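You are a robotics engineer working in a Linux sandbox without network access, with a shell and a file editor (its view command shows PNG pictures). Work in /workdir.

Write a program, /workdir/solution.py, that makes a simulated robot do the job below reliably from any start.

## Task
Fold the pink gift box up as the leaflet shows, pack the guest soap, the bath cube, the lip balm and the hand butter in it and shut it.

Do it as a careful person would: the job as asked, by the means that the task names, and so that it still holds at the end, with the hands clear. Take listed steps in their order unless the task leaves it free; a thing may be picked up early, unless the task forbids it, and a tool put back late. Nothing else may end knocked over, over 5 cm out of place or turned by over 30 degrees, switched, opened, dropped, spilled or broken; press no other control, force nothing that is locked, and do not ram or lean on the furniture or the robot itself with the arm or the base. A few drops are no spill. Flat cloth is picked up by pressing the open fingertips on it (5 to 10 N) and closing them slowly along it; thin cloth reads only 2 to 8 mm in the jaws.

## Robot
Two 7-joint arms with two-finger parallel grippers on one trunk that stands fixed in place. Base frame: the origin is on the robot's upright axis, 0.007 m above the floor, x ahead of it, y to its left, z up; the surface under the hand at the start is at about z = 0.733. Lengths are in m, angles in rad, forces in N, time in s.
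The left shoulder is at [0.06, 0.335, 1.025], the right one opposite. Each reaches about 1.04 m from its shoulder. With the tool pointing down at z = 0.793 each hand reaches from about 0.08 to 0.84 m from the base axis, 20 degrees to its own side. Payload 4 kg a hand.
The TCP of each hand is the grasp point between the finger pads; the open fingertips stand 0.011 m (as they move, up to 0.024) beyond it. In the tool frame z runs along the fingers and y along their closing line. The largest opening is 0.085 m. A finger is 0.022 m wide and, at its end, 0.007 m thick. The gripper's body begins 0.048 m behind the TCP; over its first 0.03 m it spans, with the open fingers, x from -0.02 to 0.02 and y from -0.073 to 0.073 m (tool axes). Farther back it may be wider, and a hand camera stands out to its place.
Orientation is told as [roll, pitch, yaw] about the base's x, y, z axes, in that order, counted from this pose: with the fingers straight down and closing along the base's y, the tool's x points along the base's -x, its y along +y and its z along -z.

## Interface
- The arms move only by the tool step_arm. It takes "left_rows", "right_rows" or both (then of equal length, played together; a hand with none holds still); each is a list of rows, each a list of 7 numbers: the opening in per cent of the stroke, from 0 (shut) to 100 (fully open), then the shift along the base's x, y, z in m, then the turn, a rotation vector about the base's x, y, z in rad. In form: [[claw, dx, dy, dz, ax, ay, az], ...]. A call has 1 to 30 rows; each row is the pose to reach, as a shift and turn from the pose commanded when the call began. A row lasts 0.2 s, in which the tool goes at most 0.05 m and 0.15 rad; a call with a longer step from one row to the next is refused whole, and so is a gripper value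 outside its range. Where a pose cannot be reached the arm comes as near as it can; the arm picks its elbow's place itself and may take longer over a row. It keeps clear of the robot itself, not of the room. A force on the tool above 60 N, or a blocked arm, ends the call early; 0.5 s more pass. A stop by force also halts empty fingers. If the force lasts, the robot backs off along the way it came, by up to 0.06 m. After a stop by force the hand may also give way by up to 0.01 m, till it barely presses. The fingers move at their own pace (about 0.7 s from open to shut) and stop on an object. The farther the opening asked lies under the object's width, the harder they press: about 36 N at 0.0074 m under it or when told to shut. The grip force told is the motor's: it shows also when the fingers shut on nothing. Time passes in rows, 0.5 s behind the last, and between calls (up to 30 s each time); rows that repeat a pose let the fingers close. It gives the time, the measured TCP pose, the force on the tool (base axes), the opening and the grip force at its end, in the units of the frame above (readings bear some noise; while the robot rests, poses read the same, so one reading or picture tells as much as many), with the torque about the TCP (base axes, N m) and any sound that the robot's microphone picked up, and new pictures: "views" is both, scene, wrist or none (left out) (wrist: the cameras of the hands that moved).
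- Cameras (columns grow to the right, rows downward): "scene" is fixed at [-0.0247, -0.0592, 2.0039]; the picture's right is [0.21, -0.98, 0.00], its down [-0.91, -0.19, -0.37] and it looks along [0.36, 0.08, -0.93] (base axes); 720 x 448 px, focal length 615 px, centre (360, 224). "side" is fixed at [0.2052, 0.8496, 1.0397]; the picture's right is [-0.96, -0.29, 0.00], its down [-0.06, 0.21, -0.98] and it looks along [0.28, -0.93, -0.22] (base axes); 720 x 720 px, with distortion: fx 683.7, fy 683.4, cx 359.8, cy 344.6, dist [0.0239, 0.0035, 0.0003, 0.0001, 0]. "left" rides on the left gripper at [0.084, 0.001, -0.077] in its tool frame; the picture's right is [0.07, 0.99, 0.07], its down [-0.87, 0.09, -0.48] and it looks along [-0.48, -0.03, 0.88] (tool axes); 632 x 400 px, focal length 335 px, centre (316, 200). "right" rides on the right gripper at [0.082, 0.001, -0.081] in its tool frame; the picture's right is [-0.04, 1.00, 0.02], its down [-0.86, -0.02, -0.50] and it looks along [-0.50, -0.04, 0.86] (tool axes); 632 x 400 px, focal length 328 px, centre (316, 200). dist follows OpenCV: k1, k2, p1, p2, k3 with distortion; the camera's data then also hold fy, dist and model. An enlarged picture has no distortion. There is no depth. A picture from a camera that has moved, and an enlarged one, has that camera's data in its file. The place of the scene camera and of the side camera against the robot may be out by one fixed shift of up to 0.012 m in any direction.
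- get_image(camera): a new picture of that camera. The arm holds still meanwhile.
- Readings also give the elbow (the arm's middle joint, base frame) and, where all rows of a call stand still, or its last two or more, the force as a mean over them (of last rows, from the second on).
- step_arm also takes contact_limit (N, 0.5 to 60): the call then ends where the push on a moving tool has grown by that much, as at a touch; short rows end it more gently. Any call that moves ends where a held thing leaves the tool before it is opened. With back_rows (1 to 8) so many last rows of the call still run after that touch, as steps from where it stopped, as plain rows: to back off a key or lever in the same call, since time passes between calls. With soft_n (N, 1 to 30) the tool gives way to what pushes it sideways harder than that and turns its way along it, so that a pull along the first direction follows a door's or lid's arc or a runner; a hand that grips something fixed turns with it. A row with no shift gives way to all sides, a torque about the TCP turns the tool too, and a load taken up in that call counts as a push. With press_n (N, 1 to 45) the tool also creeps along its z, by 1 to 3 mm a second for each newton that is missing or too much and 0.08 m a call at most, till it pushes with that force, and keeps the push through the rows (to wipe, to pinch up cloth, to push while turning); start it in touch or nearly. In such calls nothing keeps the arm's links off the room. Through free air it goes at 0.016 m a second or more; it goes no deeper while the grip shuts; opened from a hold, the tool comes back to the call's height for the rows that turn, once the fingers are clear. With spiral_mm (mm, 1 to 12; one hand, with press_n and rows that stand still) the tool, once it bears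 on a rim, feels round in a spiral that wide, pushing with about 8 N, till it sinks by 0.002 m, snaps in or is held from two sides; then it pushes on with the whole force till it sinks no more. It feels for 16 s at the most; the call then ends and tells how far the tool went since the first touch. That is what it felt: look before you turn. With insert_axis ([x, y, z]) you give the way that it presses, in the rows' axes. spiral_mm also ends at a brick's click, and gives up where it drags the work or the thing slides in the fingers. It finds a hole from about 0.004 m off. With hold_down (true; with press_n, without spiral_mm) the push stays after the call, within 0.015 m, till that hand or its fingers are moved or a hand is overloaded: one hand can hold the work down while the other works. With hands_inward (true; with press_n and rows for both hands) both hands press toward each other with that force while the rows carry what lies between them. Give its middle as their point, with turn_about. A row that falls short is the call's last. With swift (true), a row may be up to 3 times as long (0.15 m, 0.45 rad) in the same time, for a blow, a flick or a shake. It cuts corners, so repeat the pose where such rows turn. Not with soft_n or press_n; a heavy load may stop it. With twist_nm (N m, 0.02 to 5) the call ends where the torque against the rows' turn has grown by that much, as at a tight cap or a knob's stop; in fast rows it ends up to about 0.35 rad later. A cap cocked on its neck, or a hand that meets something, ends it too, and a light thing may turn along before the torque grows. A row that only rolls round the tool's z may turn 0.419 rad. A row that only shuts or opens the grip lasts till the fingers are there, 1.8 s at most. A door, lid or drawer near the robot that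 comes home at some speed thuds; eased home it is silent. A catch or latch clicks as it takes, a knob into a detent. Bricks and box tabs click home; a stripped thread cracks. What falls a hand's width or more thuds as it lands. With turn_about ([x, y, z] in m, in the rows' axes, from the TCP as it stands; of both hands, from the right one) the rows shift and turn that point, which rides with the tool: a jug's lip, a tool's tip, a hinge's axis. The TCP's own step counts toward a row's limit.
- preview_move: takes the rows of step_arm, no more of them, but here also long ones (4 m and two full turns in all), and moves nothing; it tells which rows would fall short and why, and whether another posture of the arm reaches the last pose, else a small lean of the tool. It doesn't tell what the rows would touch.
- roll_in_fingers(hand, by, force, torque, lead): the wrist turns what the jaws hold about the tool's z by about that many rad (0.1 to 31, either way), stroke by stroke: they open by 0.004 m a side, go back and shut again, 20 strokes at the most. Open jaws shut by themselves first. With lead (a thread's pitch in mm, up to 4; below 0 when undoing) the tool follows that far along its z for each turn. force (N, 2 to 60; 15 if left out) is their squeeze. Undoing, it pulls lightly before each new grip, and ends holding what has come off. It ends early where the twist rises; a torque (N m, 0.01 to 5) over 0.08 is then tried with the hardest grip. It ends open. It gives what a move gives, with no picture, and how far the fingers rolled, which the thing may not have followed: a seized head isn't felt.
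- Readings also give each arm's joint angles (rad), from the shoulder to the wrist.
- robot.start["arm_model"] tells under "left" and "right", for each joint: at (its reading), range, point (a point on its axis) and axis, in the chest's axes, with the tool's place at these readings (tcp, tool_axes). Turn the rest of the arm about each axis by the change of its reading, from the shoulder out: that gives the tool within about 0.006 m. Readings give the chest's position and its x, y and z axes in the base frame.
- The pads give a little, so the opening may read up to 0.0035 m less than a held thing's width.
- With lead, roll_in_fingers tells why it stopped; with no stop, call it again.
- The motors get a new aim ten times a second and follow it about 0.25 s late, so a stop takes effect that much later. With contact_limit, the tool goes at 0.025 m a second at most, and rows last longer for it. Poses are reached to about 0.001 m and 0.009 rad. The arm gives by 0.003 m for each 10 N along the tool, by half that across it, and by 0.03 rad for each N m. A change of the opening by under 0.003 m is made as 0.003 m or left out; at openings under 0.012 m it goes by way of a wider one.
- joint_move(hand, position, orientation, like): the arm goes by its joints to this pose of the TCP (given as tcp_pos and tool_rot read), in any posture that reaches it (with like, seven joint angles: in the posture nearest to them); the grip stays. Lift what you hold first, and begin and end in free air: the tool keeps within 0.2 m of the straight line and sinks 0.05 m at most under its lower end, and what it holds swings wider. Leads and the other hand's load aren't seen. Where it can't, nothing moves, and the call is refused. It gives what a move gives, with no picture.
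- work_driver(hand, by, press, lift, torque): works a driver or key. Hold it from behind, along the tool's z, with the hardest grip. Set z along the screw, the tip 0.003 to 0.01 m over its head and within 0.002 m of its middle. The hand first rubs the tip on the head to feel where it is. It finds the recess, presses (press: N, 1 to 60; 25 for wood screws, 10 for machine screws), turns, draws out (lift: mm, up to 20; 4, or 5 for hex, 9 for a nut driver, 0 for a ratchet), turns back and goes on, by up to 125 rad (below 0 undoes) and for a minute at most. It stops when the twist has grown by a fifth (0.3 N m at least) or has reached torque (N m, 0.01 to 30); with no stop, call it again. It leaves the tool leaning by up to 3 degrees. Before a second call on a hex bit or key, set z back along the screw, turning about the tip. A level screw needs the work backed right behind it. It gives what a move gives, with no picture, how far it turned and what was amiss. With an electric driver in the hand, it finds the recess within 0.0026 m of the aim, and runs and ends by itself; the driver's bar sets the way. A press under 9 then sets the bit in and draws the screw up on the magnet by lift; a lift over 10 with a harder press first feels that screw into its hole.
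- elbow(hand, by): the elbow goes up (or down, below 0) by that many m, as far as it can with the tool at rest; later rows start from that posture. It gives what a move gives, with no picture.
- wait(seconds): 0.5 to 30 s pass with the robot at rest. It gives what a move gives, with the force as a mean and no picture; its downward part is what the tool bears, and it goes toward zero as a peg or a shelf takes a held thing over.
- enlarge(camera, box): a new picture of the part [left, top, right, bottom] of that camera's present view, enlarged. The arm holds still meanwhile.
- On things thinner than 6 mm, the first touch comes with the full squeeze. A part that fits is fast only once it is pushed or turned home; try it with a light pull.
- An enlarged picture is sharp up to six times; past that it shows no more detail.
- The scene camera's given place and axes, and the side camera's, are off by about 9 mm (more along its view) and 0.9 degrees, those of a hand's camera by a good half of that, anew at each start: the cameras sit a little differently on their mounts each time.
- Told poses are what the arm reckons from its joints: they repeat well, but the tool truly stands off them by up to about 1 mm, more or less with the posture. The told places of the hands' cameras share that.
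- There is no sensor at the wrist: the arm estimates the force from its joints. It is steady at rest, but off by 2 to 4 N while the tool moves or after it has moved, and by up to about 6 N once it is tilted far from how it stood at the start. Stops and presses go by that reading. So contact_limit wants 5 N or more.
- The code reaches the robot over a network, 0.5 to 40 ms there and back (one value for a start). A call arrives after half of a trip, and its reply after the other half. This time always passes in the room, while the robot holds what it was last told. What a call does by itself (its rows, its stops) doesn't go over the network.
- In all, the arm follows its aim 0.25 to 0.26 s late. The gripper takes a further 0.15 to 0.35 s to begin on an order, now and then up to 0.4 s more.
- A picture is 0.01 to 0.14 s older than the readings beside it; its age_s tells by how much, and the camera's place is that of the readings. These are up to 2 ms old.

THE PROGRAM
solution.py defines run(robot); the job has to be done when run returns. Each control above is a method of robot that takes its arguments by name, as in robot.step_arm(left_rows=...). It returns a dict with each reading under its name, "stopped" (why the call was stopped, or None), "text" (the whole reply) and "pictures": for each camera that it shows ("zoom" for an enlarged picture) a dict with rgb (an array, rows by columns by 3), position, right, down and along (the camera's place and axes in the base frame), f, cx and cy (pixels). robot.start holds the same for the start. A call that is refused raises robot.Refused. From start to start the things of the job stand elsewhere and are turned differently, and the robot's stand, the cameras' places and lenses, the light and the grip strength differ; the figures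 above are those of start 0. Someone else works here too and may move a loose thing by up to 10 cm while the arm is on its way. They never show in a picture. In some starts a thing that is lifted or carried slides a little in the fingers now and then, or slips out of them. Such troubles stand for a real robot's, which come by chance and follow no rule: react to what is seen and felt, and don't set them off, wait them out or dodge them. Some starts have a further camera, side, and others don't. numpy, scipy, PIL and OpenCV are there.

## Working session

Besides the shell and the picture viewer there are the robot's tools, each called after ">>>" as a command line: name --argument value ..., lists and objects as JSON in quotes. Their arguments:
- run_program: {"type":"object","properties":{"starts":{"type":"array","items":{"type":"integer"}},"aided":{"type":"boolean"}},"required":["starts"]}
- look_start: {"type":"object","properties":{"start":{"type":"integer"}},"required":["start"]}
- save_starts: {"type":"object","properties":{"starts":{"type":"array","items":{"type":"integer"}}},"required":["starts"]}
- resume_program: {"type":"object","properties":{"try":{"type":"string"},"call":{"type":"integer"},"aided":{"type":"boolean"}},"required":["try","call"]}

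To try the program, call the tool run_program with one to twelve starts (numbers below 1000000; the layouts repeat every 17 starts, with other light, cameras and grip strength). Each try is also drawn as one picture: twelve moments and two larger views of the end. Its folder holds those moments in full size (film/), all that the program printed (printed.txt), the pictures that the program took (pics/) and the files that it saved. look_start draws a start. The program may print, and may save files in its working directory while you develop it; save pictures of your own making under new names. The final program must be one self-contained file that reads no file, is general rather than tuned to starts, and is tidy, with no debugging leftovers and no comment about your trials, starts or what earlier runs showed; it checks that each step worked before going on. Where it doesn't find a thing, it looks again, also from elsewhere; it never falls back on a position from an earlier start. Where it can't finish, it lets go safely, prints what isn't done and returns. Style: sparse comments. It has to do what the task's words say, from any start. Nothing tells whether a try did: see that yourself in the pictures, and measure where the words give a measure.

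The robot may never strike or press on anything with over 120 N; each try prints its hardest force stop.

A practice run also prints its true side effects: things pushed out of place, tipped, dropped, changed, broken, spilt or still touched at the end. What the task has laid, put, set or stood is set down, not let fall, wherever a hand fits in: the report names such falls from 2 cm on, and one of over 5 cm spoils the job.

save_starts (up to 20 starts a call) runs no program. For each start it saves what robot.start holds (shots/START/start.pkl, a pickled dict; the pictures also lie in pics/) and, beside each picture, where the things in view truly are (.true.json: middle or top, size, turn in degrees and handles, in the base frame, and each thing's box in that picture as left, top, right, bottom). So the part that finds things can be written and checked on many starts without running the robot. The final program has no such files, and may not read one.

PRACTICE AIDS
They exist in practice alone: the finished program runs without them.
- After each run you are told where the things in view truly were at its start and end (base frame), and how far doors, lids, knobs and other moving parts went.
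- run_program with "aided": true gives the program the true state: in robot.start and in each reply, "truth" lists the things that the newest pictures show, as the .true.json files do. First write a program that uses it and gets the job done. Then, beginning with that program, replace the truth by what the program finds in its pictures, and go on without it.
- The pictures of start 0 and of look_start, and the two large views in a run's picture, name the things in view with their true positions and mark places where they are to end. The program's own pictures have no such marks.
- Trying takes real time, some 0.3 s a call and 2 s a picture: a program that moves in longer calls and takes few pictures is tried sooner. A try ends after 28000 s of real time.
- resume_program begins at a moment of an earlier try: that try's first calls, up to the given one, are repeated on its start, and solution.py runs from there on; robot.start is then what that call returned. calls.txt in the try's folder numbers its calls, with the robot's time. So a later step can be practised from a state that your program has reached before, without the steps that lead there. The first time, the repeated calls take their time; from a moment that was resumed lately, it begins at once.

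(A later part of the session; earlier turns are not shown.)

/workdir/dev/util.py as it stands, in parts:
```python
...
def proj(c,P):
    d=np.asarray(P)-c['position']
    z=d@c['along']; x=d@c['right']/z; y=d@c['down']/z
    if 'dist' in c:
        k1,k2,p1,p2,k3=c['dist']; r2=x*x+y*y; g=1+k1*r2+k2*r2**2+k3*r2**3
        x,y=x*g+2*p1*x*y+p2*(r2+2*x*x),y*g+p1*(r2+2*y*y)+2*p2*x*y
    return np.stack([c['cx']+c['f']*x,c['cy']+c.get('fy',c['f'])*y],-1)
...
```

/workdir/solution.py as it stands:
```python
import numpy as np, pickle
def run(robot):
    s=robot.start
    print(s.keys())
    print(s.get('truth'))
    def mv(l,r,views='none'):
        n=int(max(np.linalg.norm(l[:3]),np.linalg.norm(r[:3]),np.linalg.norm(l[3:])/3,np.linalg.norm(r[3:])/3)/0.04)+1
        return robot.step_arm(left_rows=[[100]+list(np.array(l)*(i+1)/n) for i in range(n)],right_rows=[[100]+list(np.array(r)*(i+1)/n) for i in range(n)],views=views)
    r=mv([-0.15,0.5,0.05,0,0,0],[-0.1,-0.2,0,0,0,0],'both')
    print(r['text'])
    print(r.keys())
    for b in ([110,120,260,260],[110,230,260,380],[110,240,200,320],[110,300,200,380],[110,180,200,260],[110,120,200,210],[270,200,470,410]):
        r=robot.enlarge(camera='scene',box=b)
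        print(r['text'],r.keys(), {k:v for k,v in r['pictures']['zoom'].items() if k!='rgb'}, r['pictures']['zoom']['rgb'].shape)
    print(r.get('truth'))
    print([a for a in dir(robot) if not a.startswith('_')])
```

View /tmp/m0.png

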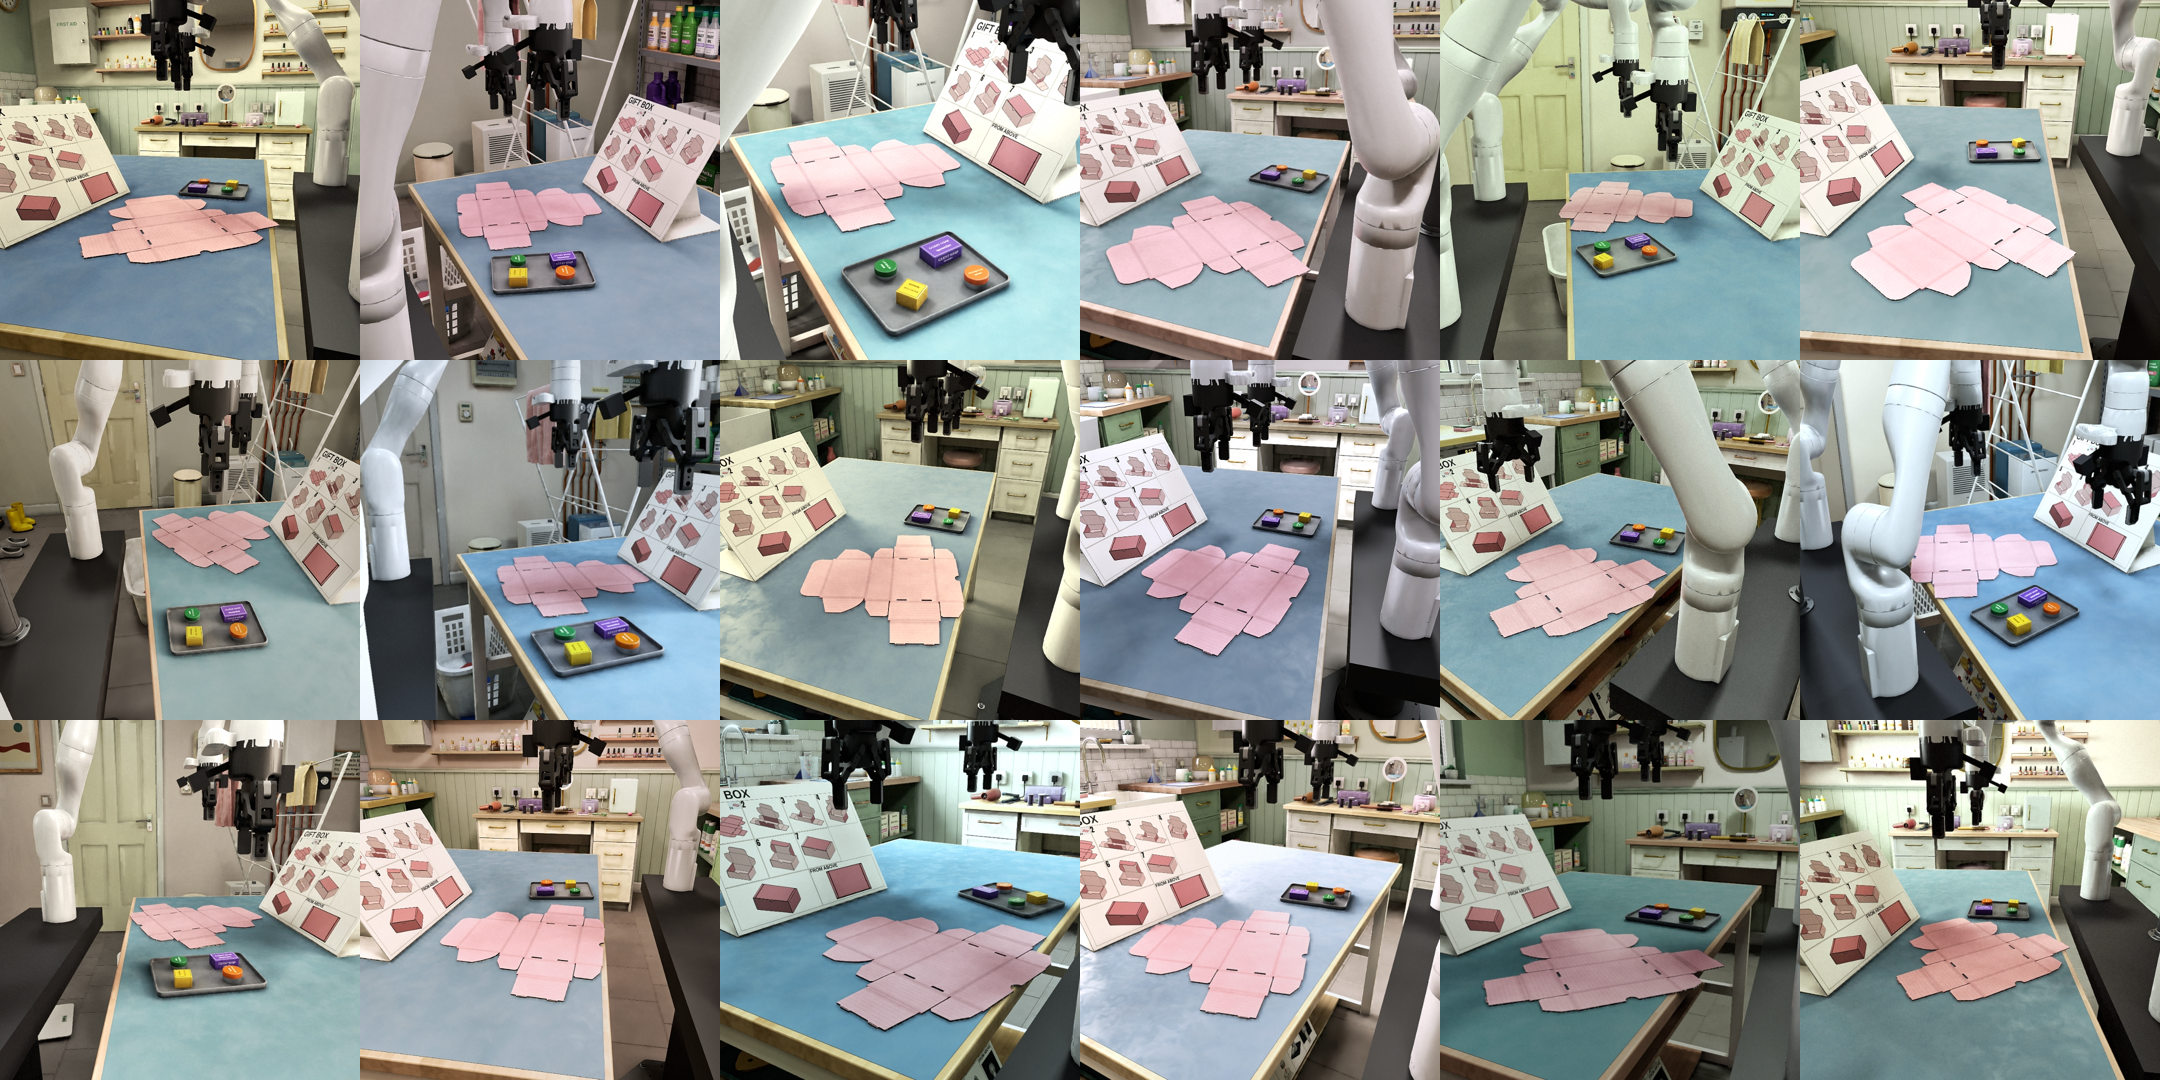

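```bash
cd /workdir; cat > dev/lib0.py <<'EOF'
import numpy as np, cv2, pickle, time
from scipy.spatial.transform import Rotation as Rot
np.set_printoptions(precision=4,suppress=True,linewidth=200)
R0=np.diag([-1.,1.,-1.])
HANDS=('left','right')
def rv(v): return Rot.from_rotvec(v).as_matrix()
def lg(R): return Rot.from_matrix(R).as_rotvec()
def Rx(d): return rv([np.radians(d),0,0])
def Ry(d): return rv([0,np.radians(d),0])
def Rz(d): return rv([0,0,np.radians(d)])
def V(*a): return np.array(a,float)
def tipz(g):
    y=0.037-0.0427*(1-g/100)
    return 0.011+np.sqrt(0.0575**2-y*y)-0.044
class Bot:
    def __init__(s,robot):
        s.r=robot; s.last=robot.start; s.T={}
        s.cmd={}; s.grip={}
        for h in HANDS:
            s.cmd[h]=s.meas(h); s.grip[h]=float(np.clip(s.last[h+'_finger_gap']/0.085*100,0,100))
            if s.grip[h]<2 or s.last[h+'_gripper_force']>5: s.grip[h]=0
        s.note(s.last)
    def note(s,r):
        for t in r.get('truth') or []: s.T[t['name'].replace('pink gift box ','')]=t
    def meas(s,h):
        return np.array(s.last[h+'_tcp_pos']),Rot.from_euler('xyz',s.last[h+'_tool_rot']).as_matrix()@R0
    def frame(s):
        b=s.T['pink gift box']; s.o=V(*b['centre'][:2],b['foot_top_z'][0]); s.B=Rz(b['yaw'])
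    def force(s,h): return s.B.T@np.array(s.last[h+'_wrist_force'])
    def tip(s,h):
        p,R=s.meas(h); return s.B.T@(p+R[:,2]*tipz(s.grip[h])-s.o)
    def ctip(s,h):
        p,R=s.cmd[h]; return s.B.T@(p+R[:,2]*tipz(s.grip[h])-s.o)
    def W(s,p,R,g=0):
        R=s.B@R; return (s.o+s.B@V(*p)-R[:,2]*tipz(g),R,g)
    def go(s,left=None,right=None,v=0.045,w=0.14,hold=0,quiet=False,**kw):
        ways={h:(x if isinstance(x,list) else [x]) for h,x in (('left',left),('right',right)) if x is not None}
        n=max(len(x) for x in ways.values())
        tr={h:[] for h in ways}; cur={h:s.cmd[h] for h in ways}
        for i in range(n):
            tg={h:ways[h][min(i,len(ways[h])-1)] for h in ways}
            m=max(1,int(np.ceil(max(max(np.linalg.norm(tg[h][0]-cur[h][0])/v,np.linalg.norm(lg(tg[h][1]@cur[h][1].T))/w) for h in ways)-1e-6)))
            for h in ways:
                d=lg(tg[h][1]@cur[h][1].T)
                for k in range(1,m+1): tr[h].append((cur[h][0]+(tg[h][0]-cur[h][0])*k/m,rv(d*k/m)@cur[h][1],tg[h][2]))
                cur[h]=tg[h]
        for h in tr: tr[h]+=[tr[h][-1]]*hold
        N=len(next(iter(tr.values())))
        for a in range(0,N,30):
            rows={h+'_rows':[[float(g)]+[float(x) for x in np.r_[p-s.cmd[h][0],lg(R@s.cmd[h][1].T)]] for p,R,g in tr[h][a:a+30]] for h in tr}
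            s.last=r=s.r.step_arm(**rows,**kw); s.note(r)
            for h in tr:
                p,R,g=tr[h][a:a+30][-1]; s.cmd[h]=(p,R); s.grip[h]=g
                if r['stopped'] or 'press_n' in kw or 'soft_n' in kw: s.cmd[h]=s.meas(h)
            if r['stopped']: break
        if not quiet: s.show(tr)
        return r
    def show(s,hs=HANDS):
        r=s.last
        extra=[l for l in r['text'].split('\n') if not l.startswith(('t:','left_','right_','chest','left joints allow','right joints allow'))]
        print('t',r['t'],' | '.join(f"{h[0]} tip {np.round(s.tip(h)*1000,1)} err {np.round((s.tip(h)-s.ctip(h))*1000,1)} {np.degrees(np.linalg.norm(lg(s.meas(h)[1]@s.cmd[h][1].T))):.1f}d F {np.round(s.force(h),1)} gap {r[h+'_finger_gap']*1000:.1f}" for h in hs),*extra)
    def zoom(s,cam,p=(0,0.03,0.03),rad=0.2):
        c=s.cams[cam]; d=s.o+s.B@V(*p)-c['position']; z=d@c['along']
        u=c['cx']+c['f']*(d@c['right'])/z; v=c['cy']+c['f']*(d@c['down'])/z; q=c['f']*rad/z
        H,Wd=c['shape'][:2]; qy=q*H/Wd
        r=s.r.enlarge(camera=cam,box=[int(max(0,u-q)),int(max(0,v-qy)),int(min(Wd,u+q)),int(min(H,v+qy))]); s.note(r); s.angles(r)
        return r
    def pic(s,cam):
        r=s.r.get_image(camera=cam); s.note(r); s.angles(r); return r['pictures'][cam]
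    def angles(s,r=None):
        r=r or s.last
        print('   truth',{t['name'].replace('pink gift box','').strip():t.get('now',(t.get('centre'),t.get('yaw'),t.get('tilt'))) for t in r.get('truth') or [] if 'now' in t or t['name']=='pink gift box'})
    def getcams(s):
        s.cams={}
        for c in ('scene','side'):
            p=s.r.start['pictures'].get(c) or s.pic(c)
            s.cams[c]=dict(p,shape=p['rgb'].shape)
EOF
cat > dev/e1.py <<'EOF'
def run(robot):
    b=Bot(robot); b.frame(); b.getcams(); W=b.W
    Rh=Ry(35)
    b.go(left=W((-.05,-.14,.12),Rz(90)),right=W((.2,0,.2),Rh@Rz(90)))
    b.go(right=W((.06,0,.02),Rh@Rz(90)))
    r=b.go(right=W((.06,0,-.01),Rh@Rz(90)),v=0.002,contact_limit=8)
    print(r['text'])
    b.go(left=W((-.05,-.135,.015),Rz(90)))
    r=b.go(left=W((-.05,-.135,-.01),Rz(90)),v=0.002,contact_limit=6)
    print(r['text'])
    z=b.tip('left')[2]
    for dz in (0,0.0005,0.001,0.0015):
        b.go(left=W((-.05,-.135,z+dz),Rz(90)),hold=2)
    b.zoom('side',(-.05,-.11,.03),.1)
    for y in np.arange(-.128,-.1205,.001):
        b.go(left=W((-.05,y,z+.001),Rz(90)),hold=2,v=.003); b.show(['right'])
    b.zoom('side',(-.05,-.11,.03),.1)
    b.pic('left')
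    for dz in (.003,.006,.01):
        b.go(left=W((-.05,y,z+dz),Rz(90)),hold=2,v=.003); b.angles()
    b.zoom('side',(-.05,-.11,.03),.1)
    b.pic('left')
EOF
cat dev/lib0.py dev/e1.py > solution.py
```

```text
(no output)
```

```bash
cd /workdir; sed -i 's/R=s.B@R; return/R=s.B@R@R0; return/' dev/lib0.py; cat dev/lib0.py dev/e1.py > solution.py
```

```text
(no output)
```

>>> run_program --starts '[2]' --aided true

```text
start 2: the program ran to its end; ended at 29 s after 25 calls; force stops 0; side effects: gift box is still touched; picture: runs/003_start2/film.png
truly, at the start (base frame, m): pink gift box middle [0.387, 0.213, 0.742], turned -94.0 degrees; guest soap middle [0.431, -0.135, 0.756], turned 8.0 degrees; pink gift box inside top [0.391, 0.213, 0.744], turned -94.0 degrees; bath cube middle [0.343, -0.202, 0.756], turned 123.0 degrees; lip balm middle [0.336, -0.135, 0.754], turned -86.0 degrees; hand butter middle [0.441, -0.213, 0.755], turned -3.0 degrees; pink gift box lid middle [0.551, 0.202, 0.742], turned to -0.0 degrees (shut 90.0, open 0.0); pink gift box back wall middle [0.47, 0.207, 0.742], turned to -0.0 degrees (shut 90.0, open 0.0); pink gift box right lid wing middle [0.545, 0.101, 0.742], turned to 0.0 degrees (shut 90.0, open 0.0); pink gift box right back ear middle [0.461, 0.097, 0.742], turned to 0.0 degrees (shut 90.0, open 0.0); pink gift box tuck flap middle [0.629, 0.196, 0.742], turned to -0.0 degrees (shut 90.0, open 0.0); pink gift box left lid wing middle [0.559, 0.302, 0.742], turned to 0.0 degrees (shut 90.0, open 0.0); pink gift box left back ear middle [0.476, 0.318, 0.742], turned to 0.0 degrees (shut 90.0, open 0.0); pink gift box right outer wall middle [0.379, 0.094, 0.742], turned to -0.0 degrees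 (shut 90.0, open 0.0); leaflet middle [0.776, 0.133, 0.874], turned -89.0 degrees; pink gift box right wall top middle [0.376, 0.061, 0.742], turned to 0.0 degrees (shut 90.0, open 0.0)
truly, at the end (base frame, m): pink gift box middle [0.388, 0.214, 0.742], turned -94.0 degrees; guest soap middle [0.431, -0.135, 0.756], turned 8.0 degrees; pink gift box inside top [0.392, 0.214, 0.744], turned -94.0 degrees; bath cube middle [0.343, -0.202, 0.756], turned 123.0 degrees; lip balm middle [0.336, -0.135, 0.754], turned -86.0 degrees; hand butter middle [0.441, -0.213, 0.755], turned -3.0 degrees; pink gift box right outer wall middle [0.379, 0.094, 0.742], turned to 0.0 degrees (shut 90.0, open 0.0); pink gift box right wall top middle [0.377, 0.062, 0.742], turned to -0.0 degrees (shut 90.0, open 0.0); pink gift box right front ear middle [0.298, 0.109, 0.742], turned to 0.0 degrees (shut 90.0, open 0.0); pink gift box right back ear middle [0.461, 0.097, 0.742], turned to 0.0 degrees (shut 90.0, open 0.0); pink gift box right inner wall middle [0.375, 0.03, 0.742], turned to -0.0 degrees (shut 90.0, open 0.0); pink gift box front wall middle [0.305, 0.22, 0.742], turned to 0.0 degrees (shut 90.0, open 0.0); pink gift box back wall middle [0.47, 0.208, 0.742], turned to -0.0 degrees (shut 90.0, open 0.0); pink gift box right lid wing middle [0.545, 0.102, 0.742], turned to 0.0 degrees (shut 90.0, open 0.0); pink gift box left front ear middle [0.314, 0.33, 0.742], turned to 0.0 degrees (shut 90.0, open 0.0); pink gift box lid middle [0.552, 0.202, 0.742], turned to 0.0 degrees (shut 90.0, open 0.0)
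truly, parts that move: pink gift box lid turns from 90 (shut) to 0 (open) degrees: -0 at the start, -0 to -0 on the way, 0 at the end; pink gift box back wall turns from 90 (shut) to 0 (open) degrees: -0 at the start, -0 to -0 on the way, -0 at the end; pink gift box right lid wing turns from 90 (shut) to 0 (open) degrees: 0 at the start, 0 to 0 on the way, 0 at the end; pink gift box right back ear turns from 90 (shut) to 0 (open) degrees: 0 at the start, 0 to 0 on the way, 0 at the end; pink gift box tuck flap turns from 90 (shut) to 0 (open) degrees: -0 at the start, -0 to -0 on the way, -0 at the end; pink gift box left lid wing turns from 90 (shut) to 0 (open) degrees: 0 at the start, 0 to 0 on the way, 0 at the end; pink gift box left back ear turns from 90 (shut) to 0 (open) degrees: 0 at the start, 0 to 0 on the way, 0 at the end; pink gift box right outer wall turns from 90 (shut) to 0 (open) degrees: -0 at the start, -0 to -0 on the way, 0 at the end
 -1.1  2.4] gap 0.0
t 24.5 l tip [ -49.8 -122.6  128.6] err [ 0.2 -0.6 68.9] 0.6d F [ 1.4 -1.2  0.1] gap 0.0
t 24.5 r tip [60.3  0.1  4.6] err [ 0.8 -0.4 -0.2] 0.2d F [-0.2 -1.2  2.2] gap 0.0
t 25.6 l tip [ -49.1 -121.2  128.4] err [ 0.9 -0.2 68.7] 0.6d F [ 0.5 -0.7 -0.4] gap 0.0
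t 25.6 r tip [60.3  0.1  4.6] err [ 0.8 -0.4 -0.2] 0.2d F [-0.1 -1.   2.3] gap 0.0
   truth {'': ([0.388, 0.214, 0.742], -94.0, 0), 'right outer wall': 0.0, 'right wall top': -0.0, 'right front ear': 0.0, 'right back ear': 0.0, 'right inner wall': -0.0, 'front wall': 0.0, 'back wall': -0.0, 'left front ear': 0.0, 'right lid wing': 0.0, 'lid': 0.0}
   truth {'': ([0.388, 0.214, 0.742], -94.0, 0), 'right outer wall': 0.0, 'right wall top': -0.0, 'right front ear': 0.0, 'right back ear': 0.0, 'right inner wall': -0.0, 'front wall': 0.0, 'back wall': -0.0, 'left front ear': 0.0, 'right lid wing': 0.0, 'lid': 0.0}
t 26.8 l tip [ -49.  -121.1  130.1] err [ 1.  -0.1 68.4] 0.6d F [ 1.  -0.4 -1.2] gap 0.0
   truth {'': ([0.388, 0.214, 0.742], -94.0, 0), 'right outer wall': 0.0, 'right wall top': -0.0, 'right front ear': 0.0, 'right back ear': 0.0, 'right inner wall': -0.0, 'front wall': 0.0, 'back wall': -0.0, 'right lid wing': 0.0, 'left front ear': 0.0, 'lid': 0.0}
t 27.9 l tip [ -48.8 -121.5  133.2] err [ 1.2 -0.5 68.5] 0.6d F [ 0.9 -1.4 -1.5] gap 0.0
   truth {'': ([0.388, 0.214, 0.742], -94.0, 0), 'right outer wall': 0.0, 'right wall top': -0.0, 'right front ear': 0.0, 'right back ear': 0.0, 'right inner wall': -0.0, 'front wall': 0.0, 'back wall': -0.0, 'right lid wing': 0.0, 'left front ear': 0.0, 'lid': 0.0}
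t 29.2 l tip [ -49.4 -121.   137. ] err [ 0.6 -0.  68.3] 0.6d F [ 0.2  0.  -0.2] gap 0.0
   truth {'': ([0.388, 0.214, 0.742], -94.0, 0), 'right outer wall': 0.0, 'right wall top': -0.0, 'right front ear': 0.0, 'right back ear': 0.0, 'right inner wall': -0.0, 'front wall': 0.0, 'back wall': -0.0, 'right lid wing': 0.0, 'left front ear': 0.0, 'lid': 0.0}
   truth {'': ([0.388, 0.214, 0.742], -94.0, 0), 'right outer wall': 0.0, 'right wall top': -0.0, 'right front ear': 0.0, 'right back ear': 0.0, 'right inner wall': -0.0, 'front wall': 0.0, 'back wall': -0.0, 'right lid wing': 0.0, 'left front ear': 0.0, 'lid': 0.0}
   truth {'': ([0.388, 0.214, 0.742], -94.0, 0), 'right outer wall': 0.0, 'right wall top': -0.0, 'right front ear': 0.0, 'right back ear': 0.0, 'right inner wall': -0.0, 'front wall': 0.0, 'back wall': -0.0, 'right lid wing': 0.0, 'left front ear': 0.0, 'lid': 0.0}
```

```bash
cd /workdir; cat > dev/last.sh <<'EOF'
#!/bin/bash
ls -d /workdir/runs/* | sort -V | tail -1
EOF
chmod +x dev/last.sh; d=$(dev/last.sh); grep -v '^\(left_\|right_\|chest\|t:\)' $d/printed.txt; ls $d/pics | grep png
```

```text
t 2.8 l tip [ -49.4 -139.8  119.7] err [ 0.6  0.2 -0.3] 0.3d F [ 0.8 -0.7 -0.7] gap 0.0 | r tip [200.3  -0.8 200.1] err [ 0.3 -0.8  0.1] 0.2d F [-1.1 -0.6 -0.8] gap 0.0
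t 4.5 r tip [60.6 -0.4 19.7] err [ 0.6 -0.4 -0.3] 0.3d F [-0.8 -0.7 -0.7] gap 0.0
t 7.3 r tip [59.5  0.5  4.7] err [0. 0. 0.] 0.0d F [-0.6 -0.2  1.6] gap 0.0 stopped in row 11 (right hand): the force on the tool changed by as much as was asked; the commanded pose now lies on the row's line, as far along as the tool got
right joints allow a turn about the tool's z of: [6.283, -2.094]
stopped in row 11 (right hand): the force on the tool changed by as much as was asked; the commanded pose now lies on the row's line, as far along as the tool got
t 9.0 l tip [ -50.2 -136.5   68.9] err [-0.2 -1.5 53.9] 0.3d F [ 0.7 -1.2 -0.3] gap 0.0 left hand out of reach, approached as far as the arm can: row 2 (row 2: joint 4 at its end (1 is at the shoulder); short by 0.019 m and 0.0 rad)
t 11.0 l tip [ -49.5 -134.8   58.7] err [ 0.5  0.2 68.7] 0.7d F [ 0.4  0.2 -0.4] gap 0.0 left hand out of reach, approached as far as the arm can: row 7 (row 7: joint 4 at its end (1 is at the shoulder); short by 0.004 m and 0.0 rad)
left hand out of reach, approached as far as the arm can: row 7 (row 7: joint 4 at its end (1 is at the shoulder); short by 0.004 m and 0.0 rad)
left joints allow a turn about the tool's z of: [1.745, -5.236]
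t 12.3 l tip [ -49.8 -134.6  127.2] err [ 0.2  0.4 68.5] 0.7d F [ 0.1 -0.1 -0.3] gap 0.0
t 13.4 l tip [ -49.8 -134.7  127.3] err [ 0.2  0.3 68.1] 0.7d F [ 0.2 -0.1 -0.3] gap 0.0
t 15.3 l tip [ -49.5 -134.7  128.5] err [ 0.5  0.3 68.8] 0.7d F [-0.1 -0.5 -0.5] gap 0.0
t 16.4 l tip [ -49.4 -134.7  128.5] err [ 0.6  0.3 68.3] 0.7d F [-0.1 -0.5 -0.5] gap 0.0
   truth {'': ([0.388, 0.214, 0.742], -94.0, 0), 'right outer wall': 0.0, 'right wall top': -0.0, 'right front ear': 0.0, 'right back ear': 0.0, 'right inner wall': -0.0, 'front wall': 0.0, 'back wall': -0.0, 'right lid wing': 0.0, 'left front ear': 0.0, 'lid': 0.0}
t 17.9 l tip [ -50.1 -128.3  128.4] err [-0.1 -0.3 68.7] 0.6d F [ 1.8 -1.  -0.1] gap 0.0
t 17.9 r tip [60.3  0.1  4.6] err [ 0.8 -0.4 -0.2] 0.2d F [-0.3 -1.1  2.5] gap 0.0
t 19.0 l tip [ -49.5 -127.   128.5] err [ 0.5  0.  68.8] 0.7d F [ 0.2 -1.8 -0.8] gap 0.0
t 19.0 r tip [60.3  0.1  4.6] err [ 0.8 -0.4 -0.2] 0.2d F [-0.1 -0.9  2.4] gap 0.0
t 20.1 l tip [ -49.8 -126.1  128.5] err [ 0.2 -0.1 68.8] 0.7d F [ 0.7 -1.3 -1.3] gap 0.0
t 20.1 r tip [60.3  0.1  4.6] err [ 0.8 -0.4 -0.2] 0.2d F [-0.2 -1.1  2.4] gap 0.0
t 21.2 l tip [ -49.8 -125.3  128.6] err [ 0.2 -0.3 68.9] 0.7d F [ 0.1 -0.5 -0.9] gap 0.0
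t 21.2 r tip [60.3  0.1  4.6] err [ 0.8 -0.4 -0.2] 0.2d F [-0.3 -1.   2.3] gap 0.0
t 22.3 l tip [ -49.9 -124.4  128.5] err [ 0.1 -0.4 68.8] 0.7d F [ 0.9 -1.3 -0.9] gap 0.0
t 22.3 r tip [60.3  0.1  4.6] err [ 0.8 -0.4 -0.2] 0.2d F [-0.3 -1.   2.2] gap 0.0
t 23.4 l tip [ -49.3 -123.   128.6] err [ 0.7 -0.  68.9] 0.6d F [ 0.1 -0.6 -1. ] gap 0.0
t 23.4 r tip [60.3  0.1  4.6] err [ 0.8 -0.4 -0.2] 0.2d F [-0.3 -1.1  2.4] gap 0.0
t 24.5 l tip [ -49.8 -122.6  128.6] err [ 0.2 -0.6 68.9] 0.6d F [ 1.4 -1.2  0.1] gap 0.0
t 24.5 r tip [60.3  0.1  4.6] err [ 0.8 -0.4 -0.2] 0.2d F [-0.2 -1.2  2.2] gap 0.0
t 25.6 l tip [ -49.1 -121.2  128.4] err [ 0.9 -0.2 68.7] 0.6d F [ 0.5 -0.7 -0.4] gap 0.0
t 25.6 r tip [60.3  0.1  4.6] err [ 0.8 -0.4 -0.2] 0.2d F [-0.1 -1.   2.3] gap 0.0
   truth {'': ([0.388, 0.214, 0.742], -94.0, 0), 'right outer wall': 0.0, 'right wall top': -0.0, 'right front ear': 0.0, 'right back ear': 0.0, 'right inner wall': -0.0, 'front wall': 0.0, 'back wall': -0.0, 'left front ear': 0.0, 'right lid wing': 0.0, 'lid': 0.0}
   truth {'': ([0.388, 0.214, 0.742], -94.0, 0), 'right outer wall': 0.0, 'right wall top': -0.0, 'right front ear': 0.0, 'right back ear': 0.0, 'right inner wall': -0.0, 'front wall': 0.0, 'back wall': -0.0, 'left front ear': 0.0, 'right lid wing': 0.0, 'lid': 0.0}
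t 26.8 l tip [ -49.  -121.1  130.1] err [ 1.  -0.1 68.4] 0.6d F [ 1.  -0.4 -1.2] gap 0.0
   truth {'': ([0.388, 0.214, 0.742], -94.0, 0), 'right outer wall': 0.0, 'right wall top': -0.0, 'right front ear': 0.0, 'right back ear': 0.0, 'right inner wall': -0.0, 'front wall': 0.0, 'back wall': -0.0, 'right lid wing': 0.0, 'left front ear': 0.0, 'lid': 0.0}
t 27.9 l tip [ -48.8 -121.5  133.2] err [ 1.2 -0.5 68.5] 0.6d F [ 0.9 -1.4 -1.5] gap 0.0
   truth {'': ([0.388, 0.214, 0.742], -94.0, 0), 'right outer wall': 0.0, 'right wall top': -0.0, 'right front ear': 0.0, 'right back ear': 0.0, 'right inner wall': -0.0, 'front wall': 0.0, 'back wall': -0.0, 'right lid wing': 0.0, 'left front ear': 0.0, 'lid': 0.0}
t 29.2 l tip [ -49.4 -121.   137. ] err [ 0.6 -0.  68.3] 0.6d F [ 0.2  0.  -0.2] gap 0.0
   truth {'': ([0.388, 0.214, 0.742], -94.0, 0), 'right outer wall': 0.0, 'right wall top': -0.0, 'right front ear': 0.0, 'right back ear': 0.0, 'right inner wall': -0.0, 'front wall': 0.0, 'back wall': -0.0, 'right lid wing': 0.0, 'left front ear': 0.0, 'lid': 0.0}
   truth {'': ([0.388, 0.214, 0.742], -94.0, 0), 'right outer wall': 0.0, 'right wall top': -0.0, 'right front ear': 0.0, 'right back ear': 0.0, 'right inner wall': -0.0, 'front wall': 0.0, 'back wall': -0.0, 'right lid wing': 0.0, 'left front ear': 0.0, 'lid': 0.0}
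   truth {'': ([0.388, 0.214, 0.742], -94.0, 0), 'right outer wall': 0.0, 'right wall top': -0.0, 'right front ear': 0.0, 'right back ear': 0.0, 'right inner wall': -0.0, 'front wall': 0.0, 'back wall': -0.0, 'right lid wing': 0.0, 'left front ear': 0.0, 'lid': 0.0}
000_left.png
000_right.png
000_scene.png
000_side.png
012_zoom.png
023_zoom.png
024_left.png
028_zoom.png
029_left.png
```

```bash
cd /workdir; python3 - <<'EOF'
import re
s=open('dev/lib0.py').read()
s=s.replace("""        print('   truth',{t['name'].replace('pink gift box','').strip():t.get('now',(t.get('centre'),t.get('yaw'),t.get('tilt'))) for t in r.get('truth') or [] if 'now' in t or t['name']=='pink gift box'})""",
"""        print('   truth',' '.join(''.join(w[0] if w!='wing' else 'G' for w in t['name'].split()[3:])+'='+str(t.get('now',(t.get('centre'),t.get('yaw'),t.get('tilt')))) for t in sorted(r.get('truth') or [],key=lambda t:t['name']) if 'now' in t or t['name']=='pink gift box'))""")
s=s.replace("extra=[l for","extra=[l[:110] for")
open('dev/lib0.py','w').write(s)
EOF
cat > dev/e1.py <<'EOF'
def run(robot):
    b=Bot(robot); b.frame(); b.getcams(); W=b.W
    Rh=Ry(-35)@Rz(90); Rl=Rz(90)
    b.go(right=W((.05,-.135,.12),Rl),left=W((-.2,0,.2),Rh))
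    b.go(left=W((-.06,0,.02),Rh))
    r=b.go(left=W((-.06,0,-.01),Rh),v=0.002,contact_limit=8)
    b.go(left=W(b.tip('left')-V(0,0,.002),Rh),hold=2)
    b.go(right=W((.05,-.135,.015),Rl))
    r=b.go(right=W((.05,-.135,-.01),Rl),v=0.002,contact_limit=6)
    z=b.tip('right')[2]
    for dz in (-.002,-.001,0,0.0005,0.001):
        b.go(right=W((.05,-.135,z+dz),Rl),hold=2)
    for y in np.arange(-.127,-.1205,.001):
        b.go(right=W((.05,y,z+.001),Rl),hold=2,v=.003,quiet=True); b.show()
    b.zoom('side',(.05,-.11,.03),.1)
    b.pic('right')
    for dz in (.003,.006,.01):
        b.go(right=W((.05,y,z+dz),Rl),hold=2,v=.003); b.angles()
    b.zoom('side',(.05,-.11,.03),.1)
    b.pic('left')
EOF
cat dev/lib0.py dev/e1.py > solution.py
cat > dev/mont.py <<'EOF'
import sys,glob,os,subprocess
from PIL import Image, ImageDraw
args=sys.argv[1:]
d=args.pop(0) if args and os.path.isdir(args[0]) else subprocess.check_output(['/workdir/dev/last.sh']).decode().strip()
cols=int(args.pop(0)) if args else 3
fs=[f for f in sorted(glob.glob(d+'/pics/*.png')) if not os.path.basename(f).startswith('000')]
if args: fs=[f for f in fs if any(a in os.path.basename(f) for a in args)]
w=min(720,1800//cols)
ims=[Image.open(f).convert('RGB') for f in fs]; ims=[i.resize((w,i.height*w//i.width),Image.LANCZOS) for i in ims]
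rows=[ims[i:i+cols] for i in range(0,len(ims),cols)]
W=Image.new('RGB',(w*cols,sum(max(i.height for i in r) for r in rows))); y=0;k=0
for r in rows:
    for j,i in enumerate(r):
        W.paste(i,(j*w,y)); ImageDraw.Draw(W).text((j*w+3,y+3),os.path.basename(fs[k]),fill=(255,255,0)); k+=1
    y+=max(i.height for i in r)
W.save('/tmp/m.png')
EOF
```

```text
(no output)
```

>>> run_program --starts '[1]' --aided true

```text
start 1: the program ran to its end; ended at 29 s after 25 calls; force stops 0; side effects: gift box is still touched; picture: runs/004_start1/film.png
truly, at the start (base frame, m): pink gift box middle [0.464, 0.179, 0.736], turned -106.0 degrees; guest soap middle [0.473, -0.147, 0.749], turned -16.0 degrees; pink gift box inside top [0.467, 0.178, 0.738], turned -106.0 degrees; bath cube middle [0.357, -0.168, 0.75], turned -116.0 degrees; lip balm middle [0.384, -0.109, 0.748], turned -110.0 degrees; hand butter middle [0.447, -0.203, 0.75], turned -110.0 degrees; pink gift box left outer wall middle [0.496, 0.294, 0.736], turned to -0.0 degrees (shut 90.0, open 0.0); pink gift box back wall middle [0.544, 0.156, 0.736], turned to -0.0 degrees (shut 90.0, open 0.0); pink gift box left back ear middle [0.573, 0.263, 0.736], turned to 0.0 degrees (shut 90.0, open 0.0); pink gift box left wall top middle [0.505, 0.325, 0.736], turned to 0.0 degrees (shut 90.0, open 0.0); pink gift box front wall middle [0.384, 0.201, 0.736], turned to 0.0 degrees (shut 90.0, open 0.0); pink gift box left front ear middle [0.416, 0.308, 0.736], turned to -0.0 degrees (shut 90.0, open 0.0); pink gift box left inner wall middle [0.514, 0.356, 0.736], turned to 0.0 degrees (shut 90.0, open 0.0); pink gift box left lid wing middle [0.65, 0.23, 0.736], turned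 to 0.0 degrees (shut 90.0, open 0.0); pink gift box lid middle [0.622, 0.134, 0.736], turned to -0.0 degrees (shut 90.0, open 0.0); pink gift box right outer wall middle [0.431, 0.063, 0.736], turned to -0.0 degrees (shut 90.0, open 0.0)
truly, at the end (base frame, m): pink gift box middle [0.465, 0.178, 0.736], turned -105.0 degrees; guest soap middle [0.473, -0.147, 0.749], turned -16.0 degrees; pink gift box inside top [0.469, 0.177, 0.738], turned -105.0 degrees; bath cube middle [0.357, -0.168, 0.75], turned -116.0 degrees; lip balm middle [0.384, -0.109, 0.748], turned -110.0 degrees; hand butter middle [0.447, -0.203, 0.75], turned -110.0 degrees; pink gift box left outer wall middle [0.496, 0.294, 0.736], turned to 0.0 degrees (shut 90.0, open 0.0); pink gift box front wall middle [0.385, 0.2, 0.736], turned to 0.0 degrees (shut 90.0, open 0.0); pink gift box left wall top middle [0.505, 0.326, 0.736], turned to -0.0 degrees (shut 90.0, open 0.0); pink gift box right front ear middle [0.358, 0.092, 0.736], turned to 0.0 degrees (shut 90.0, open 0.0); pink gift box left back ear middle [0.573, 0.264, 0.736], turned to 0.0 degrees (shut 90.0, open 0.0); pink gift box left front ear middle [0.415, 0.307, 0.736], turned to 0.0 degrees (shut 90.0, open 0.0); pink gift box left inner wall middle [0.513, 0.356, 0.736], turned to -0.0 degrees (shut 90.0, open 0.0); pink gift box back wall middle [0.546, 0.157, 0.736], turned to -0.0 degrees (shut 90.0, open 0.0); pink gift box right outer wall middle [0.434, 0.062, 0.736], turned to 0.0 degrees (shut 90.0, open 0.0); pink gift box right wall top middle [0.426, 0.031, 0.736], turned to -0.0 degrees (shut 90.0, open 0.0)
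truly, parts that move: pink gift box left outer wall turns from 90 (shut) to 0 (open) degrees: -0 at the start, -0 to -0 on the way, 0 at the end; pink gift box back wall turns from 90 (shut) to 0 (open) degrees: -0 at the start, -0 to -0 on the way, -0 at the end; pink gift box left back ear turns from 90 (shut) to 0 (open) degrees: 0 at the start, 0 to 0 on the way, 0 at the end; pink gift box left wall top turns from 90 (shut) to 0 (open) degrees: 0 at the start, 0 to 0 on the way, -0 at the end; pink gift box front wall turns from 90 (shut) to 0 (open) degrees: 0 at the start, 0 to 0 on the way, 0 at the end; pink gift box left front ear turns from 90 (shut) to 0 (open) degrees: -0 at the start, -0 to -0 on the way, 0 at the end; pink gift box left inner wall turns from 90 (shut) to 0 (open) degrees: 0 at the start, 0 to 0 on the way, -0 at the end; pink gift box left lid wing turns from 90 (shut) to 0 (open) degrees: 0 at the start, 0 to 0 on the way, 0 at the end
-134.5    0.1] err [ 0.2  0.5 -0.2] 0.1d F [-0.1  0.7  0.9] gap 0.0
t 17.5 r tip [  49.9 -134.4    0.7] err [-0.1  0.6 -0.1] 0.1d F [0.4 1.1 1. ] gap 0.0
t 19.0 l tip [-60.2   0.3   4.6] err [-0.1  0.   2.1] 0.3d F [-0.7 -0.   0. ] gap 0.0 | r tip [  50.  -126.9    0.7] err [ 0.   0.1 -0.1] 0.1d F [-1.4  0.5 -0.6] gap 0.0
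t 20.1 l tip [-60.2   0.3   4.6] err [-0.1  0.   2.1] 0.3d F [-0.8  0.1  0.1] gap 0.0 | r tip [  49.6 -126.     0.6] err [-0.4  0.  -0.2] 0.1d F [-0.5 -0.4 -0.6] gap 0.0
t 21.2 l tip [-60.2   0.3   4.6] err [-0.1  0.   2.1] 0.3d F [-0.8  0.2  0. ] gap 0.0 | r tip [  49.3 -124.3    0.5] err [-0.7  0.7 -0.3] 0.1d F [ 0.4 -0.9 -0.3] gap 0.0
t 22.4 l tip [-60.2   0.3   4.6] err [-0.1  0.   2.1] 0.3d F [-0.9  0.1  0. ] gap 0.0 | r tip [  49.9 -123.3    0.5] err [-0.1  0.7 -0.3] 0.1d F [-0.9  0.5  0.2] gap 0.0
t 23.5 l tip [-60.2   0.3   4.6] err [-0.1  0.   2.1] 0.3d F [-0.8  0.3  0. ] gap 0.0 | r tip [  49.2 -122.1    0.6] err [-0.8  0.9 -0.2] 0.1d F [ 0.  -1.1  1.2] gap 0.0
t 24.6 l tip [-60.3   0.5   4.7] err [-0.1  0.2  2.2] 0.3d F [-0.8  1.   0. ] gap 0.0 | r tip [  49.8 -121.1    0.5] err [-0.2  0.9 -0.3] 0.1d F [-0.3 -1.1 -0.5] gap 0.0
t 25.7 l tip [-60.4   0.3   4.6] err [-0.2  0.1  2.1] 0.3d F [-1.2  0.8  0. ] gap 0.0 | r tip [  49.5 -120.2    0.5] err [-0.5  0.8 -0.3] 0.1d F [ 1.  -0.5 -1.5] gap 0.0
   truth =([0.465, 0.179, 0.736], -105.0, 0) bw=-0.0 fw=0.0 lbe=0.0 lfe=0.0 liw=-0.0 low=0.0 lwt=-0.0 rfe=0.0 row=0.0 rwt=-0.0
   truth =([0.465, 0.179, 0.736], -105.0, 0) bw=-0.0 fw=0.0 lbe=0.0 lfe=0.0 liw=-0.0 low=0.0 lwt=-0.0 rfe=0.0 row=0.0 rwt=-0.0
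t 26.8 r tip [  49.3 -120.2    2.4] err [-0.7  0.8 -0.4] 0.1d F [-0.9 -0.6 -1.2] gap 0.0
   truth =([0.465, 0.178, 0.736], -105.0, 0) bw=-0.0 fw=0.0 lbe=0.0 lfe=0.0 liw=-0.0 low=0.0 lwt=-0.0 rfe=0.0 row=0.0 rwt=-0.0
t 27.9 r tip [  49.4 -120.1    5.5] err [-0.6  0.9 -0.3] 0.1d F [-0.5 -1.  -0.2] gap 0.0
   truth =([0.465, 0.178, 0.736], -105.0, 0) bw=-0.0 fw=0.0 lbe=0.0 lfe=0.0 liw=-0.0 low=0.0 lwt=-0.0 rfe=0.0 row=0.0 rwt=-0.0
t 29.2 r tip [  49.8 -120.1   10.1] err [-0.2  0.9  0.3] 0.1d F [-0.7  0.6 -1.1] gap 0.0
   truth =([0.465, 0.178, 0.736], -105.0, 0) bw=-0.0 fw=0.0 lbe=0.0 lfe=0.0 liw=-0.0 low=0.0 lwt=-0.0 rfe=0.0 row=0.0 rwt=-0.0
   truth =([0.465, 0.178, 0.736], -105.0, 0) bw=-0.0 fw=0.0 lbe=0.0 lfe=0.0 liw=-0.0 low=0.0 lwt=-0.0 rfe=0.0 row=0.0 rwt=-0.0
   truth =([0.465, 0.178, 0.736], -105.0, 0) bw=-0.0 fw=0.0 lbe=0.0 lfe=0.0 liw=-0.0 low=0.0 lwt=-0.0 rfe=0.0 row=0.0 rwt=-0.0
```

```bash
cd /workdir; d=$(dev/last.sh); head -20 $d/printed.txt; python3 dev/mont.py 2
```

```text
t 2.6 l tip [-200.1    0.1  199.8] err [-0.1  0.1 -0.2] 0.2d F [-1.4  0.2 -0.1] gap 0.0 | r tip [  49.9 -135.7  118.9] err [-0.1 -0.7 -1.1] 0.4d F [-0.5  0.5 -0.4] gap 0.0
t 4.3 l tip [-59.7  -0.2  19.9] err [ 0.3 -0.2 -0.1] 0.2d F [-0.4 -0.1 -1.7] gap 0.0
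t 7.1 l tip [-60.2   0.2   4.5] err [0. 0. 0.] 0.0d F [-1.6  0.5  0.8] gap 0.0 stopped in row 11 (left hand): the force on the tool changed by as much as was asked; the commanded pose now l
t 8.2 l tip [-60.1   0.3   4.3] err [0.  0.  1.8] 0.4d F [-0.9  0.4  2.8] gap 0.0
t 9.3 r tip [  50.2 -135.5   15.2] err [ 0.2 -0.5  0.2] 0.1d F [-1.9  0.6 -0.1] gap 0.0
t 12.0 r tip [  50.4 -135.7   -0.2] err [0. 0. 0.] 0.0d F [-0.1  0.5  1.2] gap 0.0 stopped in row 11 (right hand): the force on the tool changed by as much as was asked; the commanded pose now 
t 13.1 r tip [  49.9 -135.4   -0.2] err [-0.1 -0.4  2. ] 0.1d F [1.1 0.3 4.9] gap 0.0
t 14.2 r tip [  49.2 -135.    -0.3] err [-0.8  0.   0.9] 0.1d F [ 1.5 -0.6  3.3] gap 0.0
t 15.3 r tip [  50.2 -134.3    0.1] err [0.2 0.7 0.3] 0.1d F [-0.2  0.7  1.1] gap 0.0
t 16.4 r tip [  50.2 -134.5    0.1] err [ 0.2  0.5 -0.2] 0.1d F [-0.1  0.7  0.9] gap 0.0
t 17.5 r tip [  49.9 -134.4    0.7] err [-0.1  0.6 -0.1] 0.1d F [0.4 1.1 1. ] gap 0.0
t 19.0 l tip [-60.2   0.3   4.6] err [-0.1  0.   2.1] 0.3d F [-0.7 -0.   0. ] gap 0.0 | r tip [  50.  -126.9    0.7] err [ 0.   0.1 -0.1] 0.1d F [-1.4  0.5 -0.6] gap 0.0
t 20.1 l tip [-60.2   0.3   4.6] err [-0.1  0.   2.1] 0.3d F [-0.8  0.1  0.1] gap 0.0 | r tip [  49.6 -126.     0.6] err [-0.4  0.  -0.2] 0.1d F [-0.5 -0.4 -0.6] gap 0.0
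t 21.2 l tip [-60.2   0.3   4.6] err [-0.1  0.   2.1] 0.3d F [-0.8  0.2  0. ] gap 0.0 | r tip [  49.3 -124.3    0.5] err [-0.7  0.7 -0.3] 0.1d F [ 0.4 -0.9 -0.3] gap 0.0
t 22.4 l tip [-60.2   0.3   4.6] err [-0.1  0.   2.1] 0.3d F [-0.9  0.1  0. ] gap 0.0 | r tip [  49.9 -123.3    0.5] err [-0.1  0.7 -0.3] 0.1d F [-0.9  0.5  0.2] gap 0.0
t 23.5 l tip [-60.2   0.3   4.6] err [-0.1  0.   2.1] 0.3d F [-0.8  0.3  0. ] gap 0.0 | r tip [  49.2 -122.1    0.6] err [-0.8  0.9 -0.2] 0.1d F [ 0.  -1.1  1.2] gap 0.0
t 24.6 l tip [-60.3   0.5   4.7] err [-0.1  0.2  2.2] 0.3d F [-0.8  1.   0. ] gap 0.0 | r tip [  49.8 -121.1    0.5] err [-0.2  0.9 -0.3] 0.1d F [-0.3 -1.1 -0.5] gap 0.0
t 25.7 l tip [-60.4   0.3   4.6] err [-0.2  0.1  2.1] 0.3d F [-1.2  0.8  0. ] gap 0.0 | r tip [  49.5 -120.2    0.5] err [-0.5  0.8 -0.3] 0.1d F [ 1.  -0.5 -1.5] gap 0.0
   truth =([0.465, 0.179, 0.736], -105.0, 0) bw=-0.0 fw=0.0 lbe=0.0 lfe=0.0 liw=-0.0 low=0.0 lwt=-0.0 rfe=0.0 row=0.0 rwt=-0.0
   truth =([0.465, 0.179, 0.736], -105.0, 0) bw=-0.0 fw=0.0 lbe=0.0 lfe=0.0 liw=-0.0 low=0.0 lwt=-0.0 rfe=0.0 row=0.0 rwt=-0.0
```

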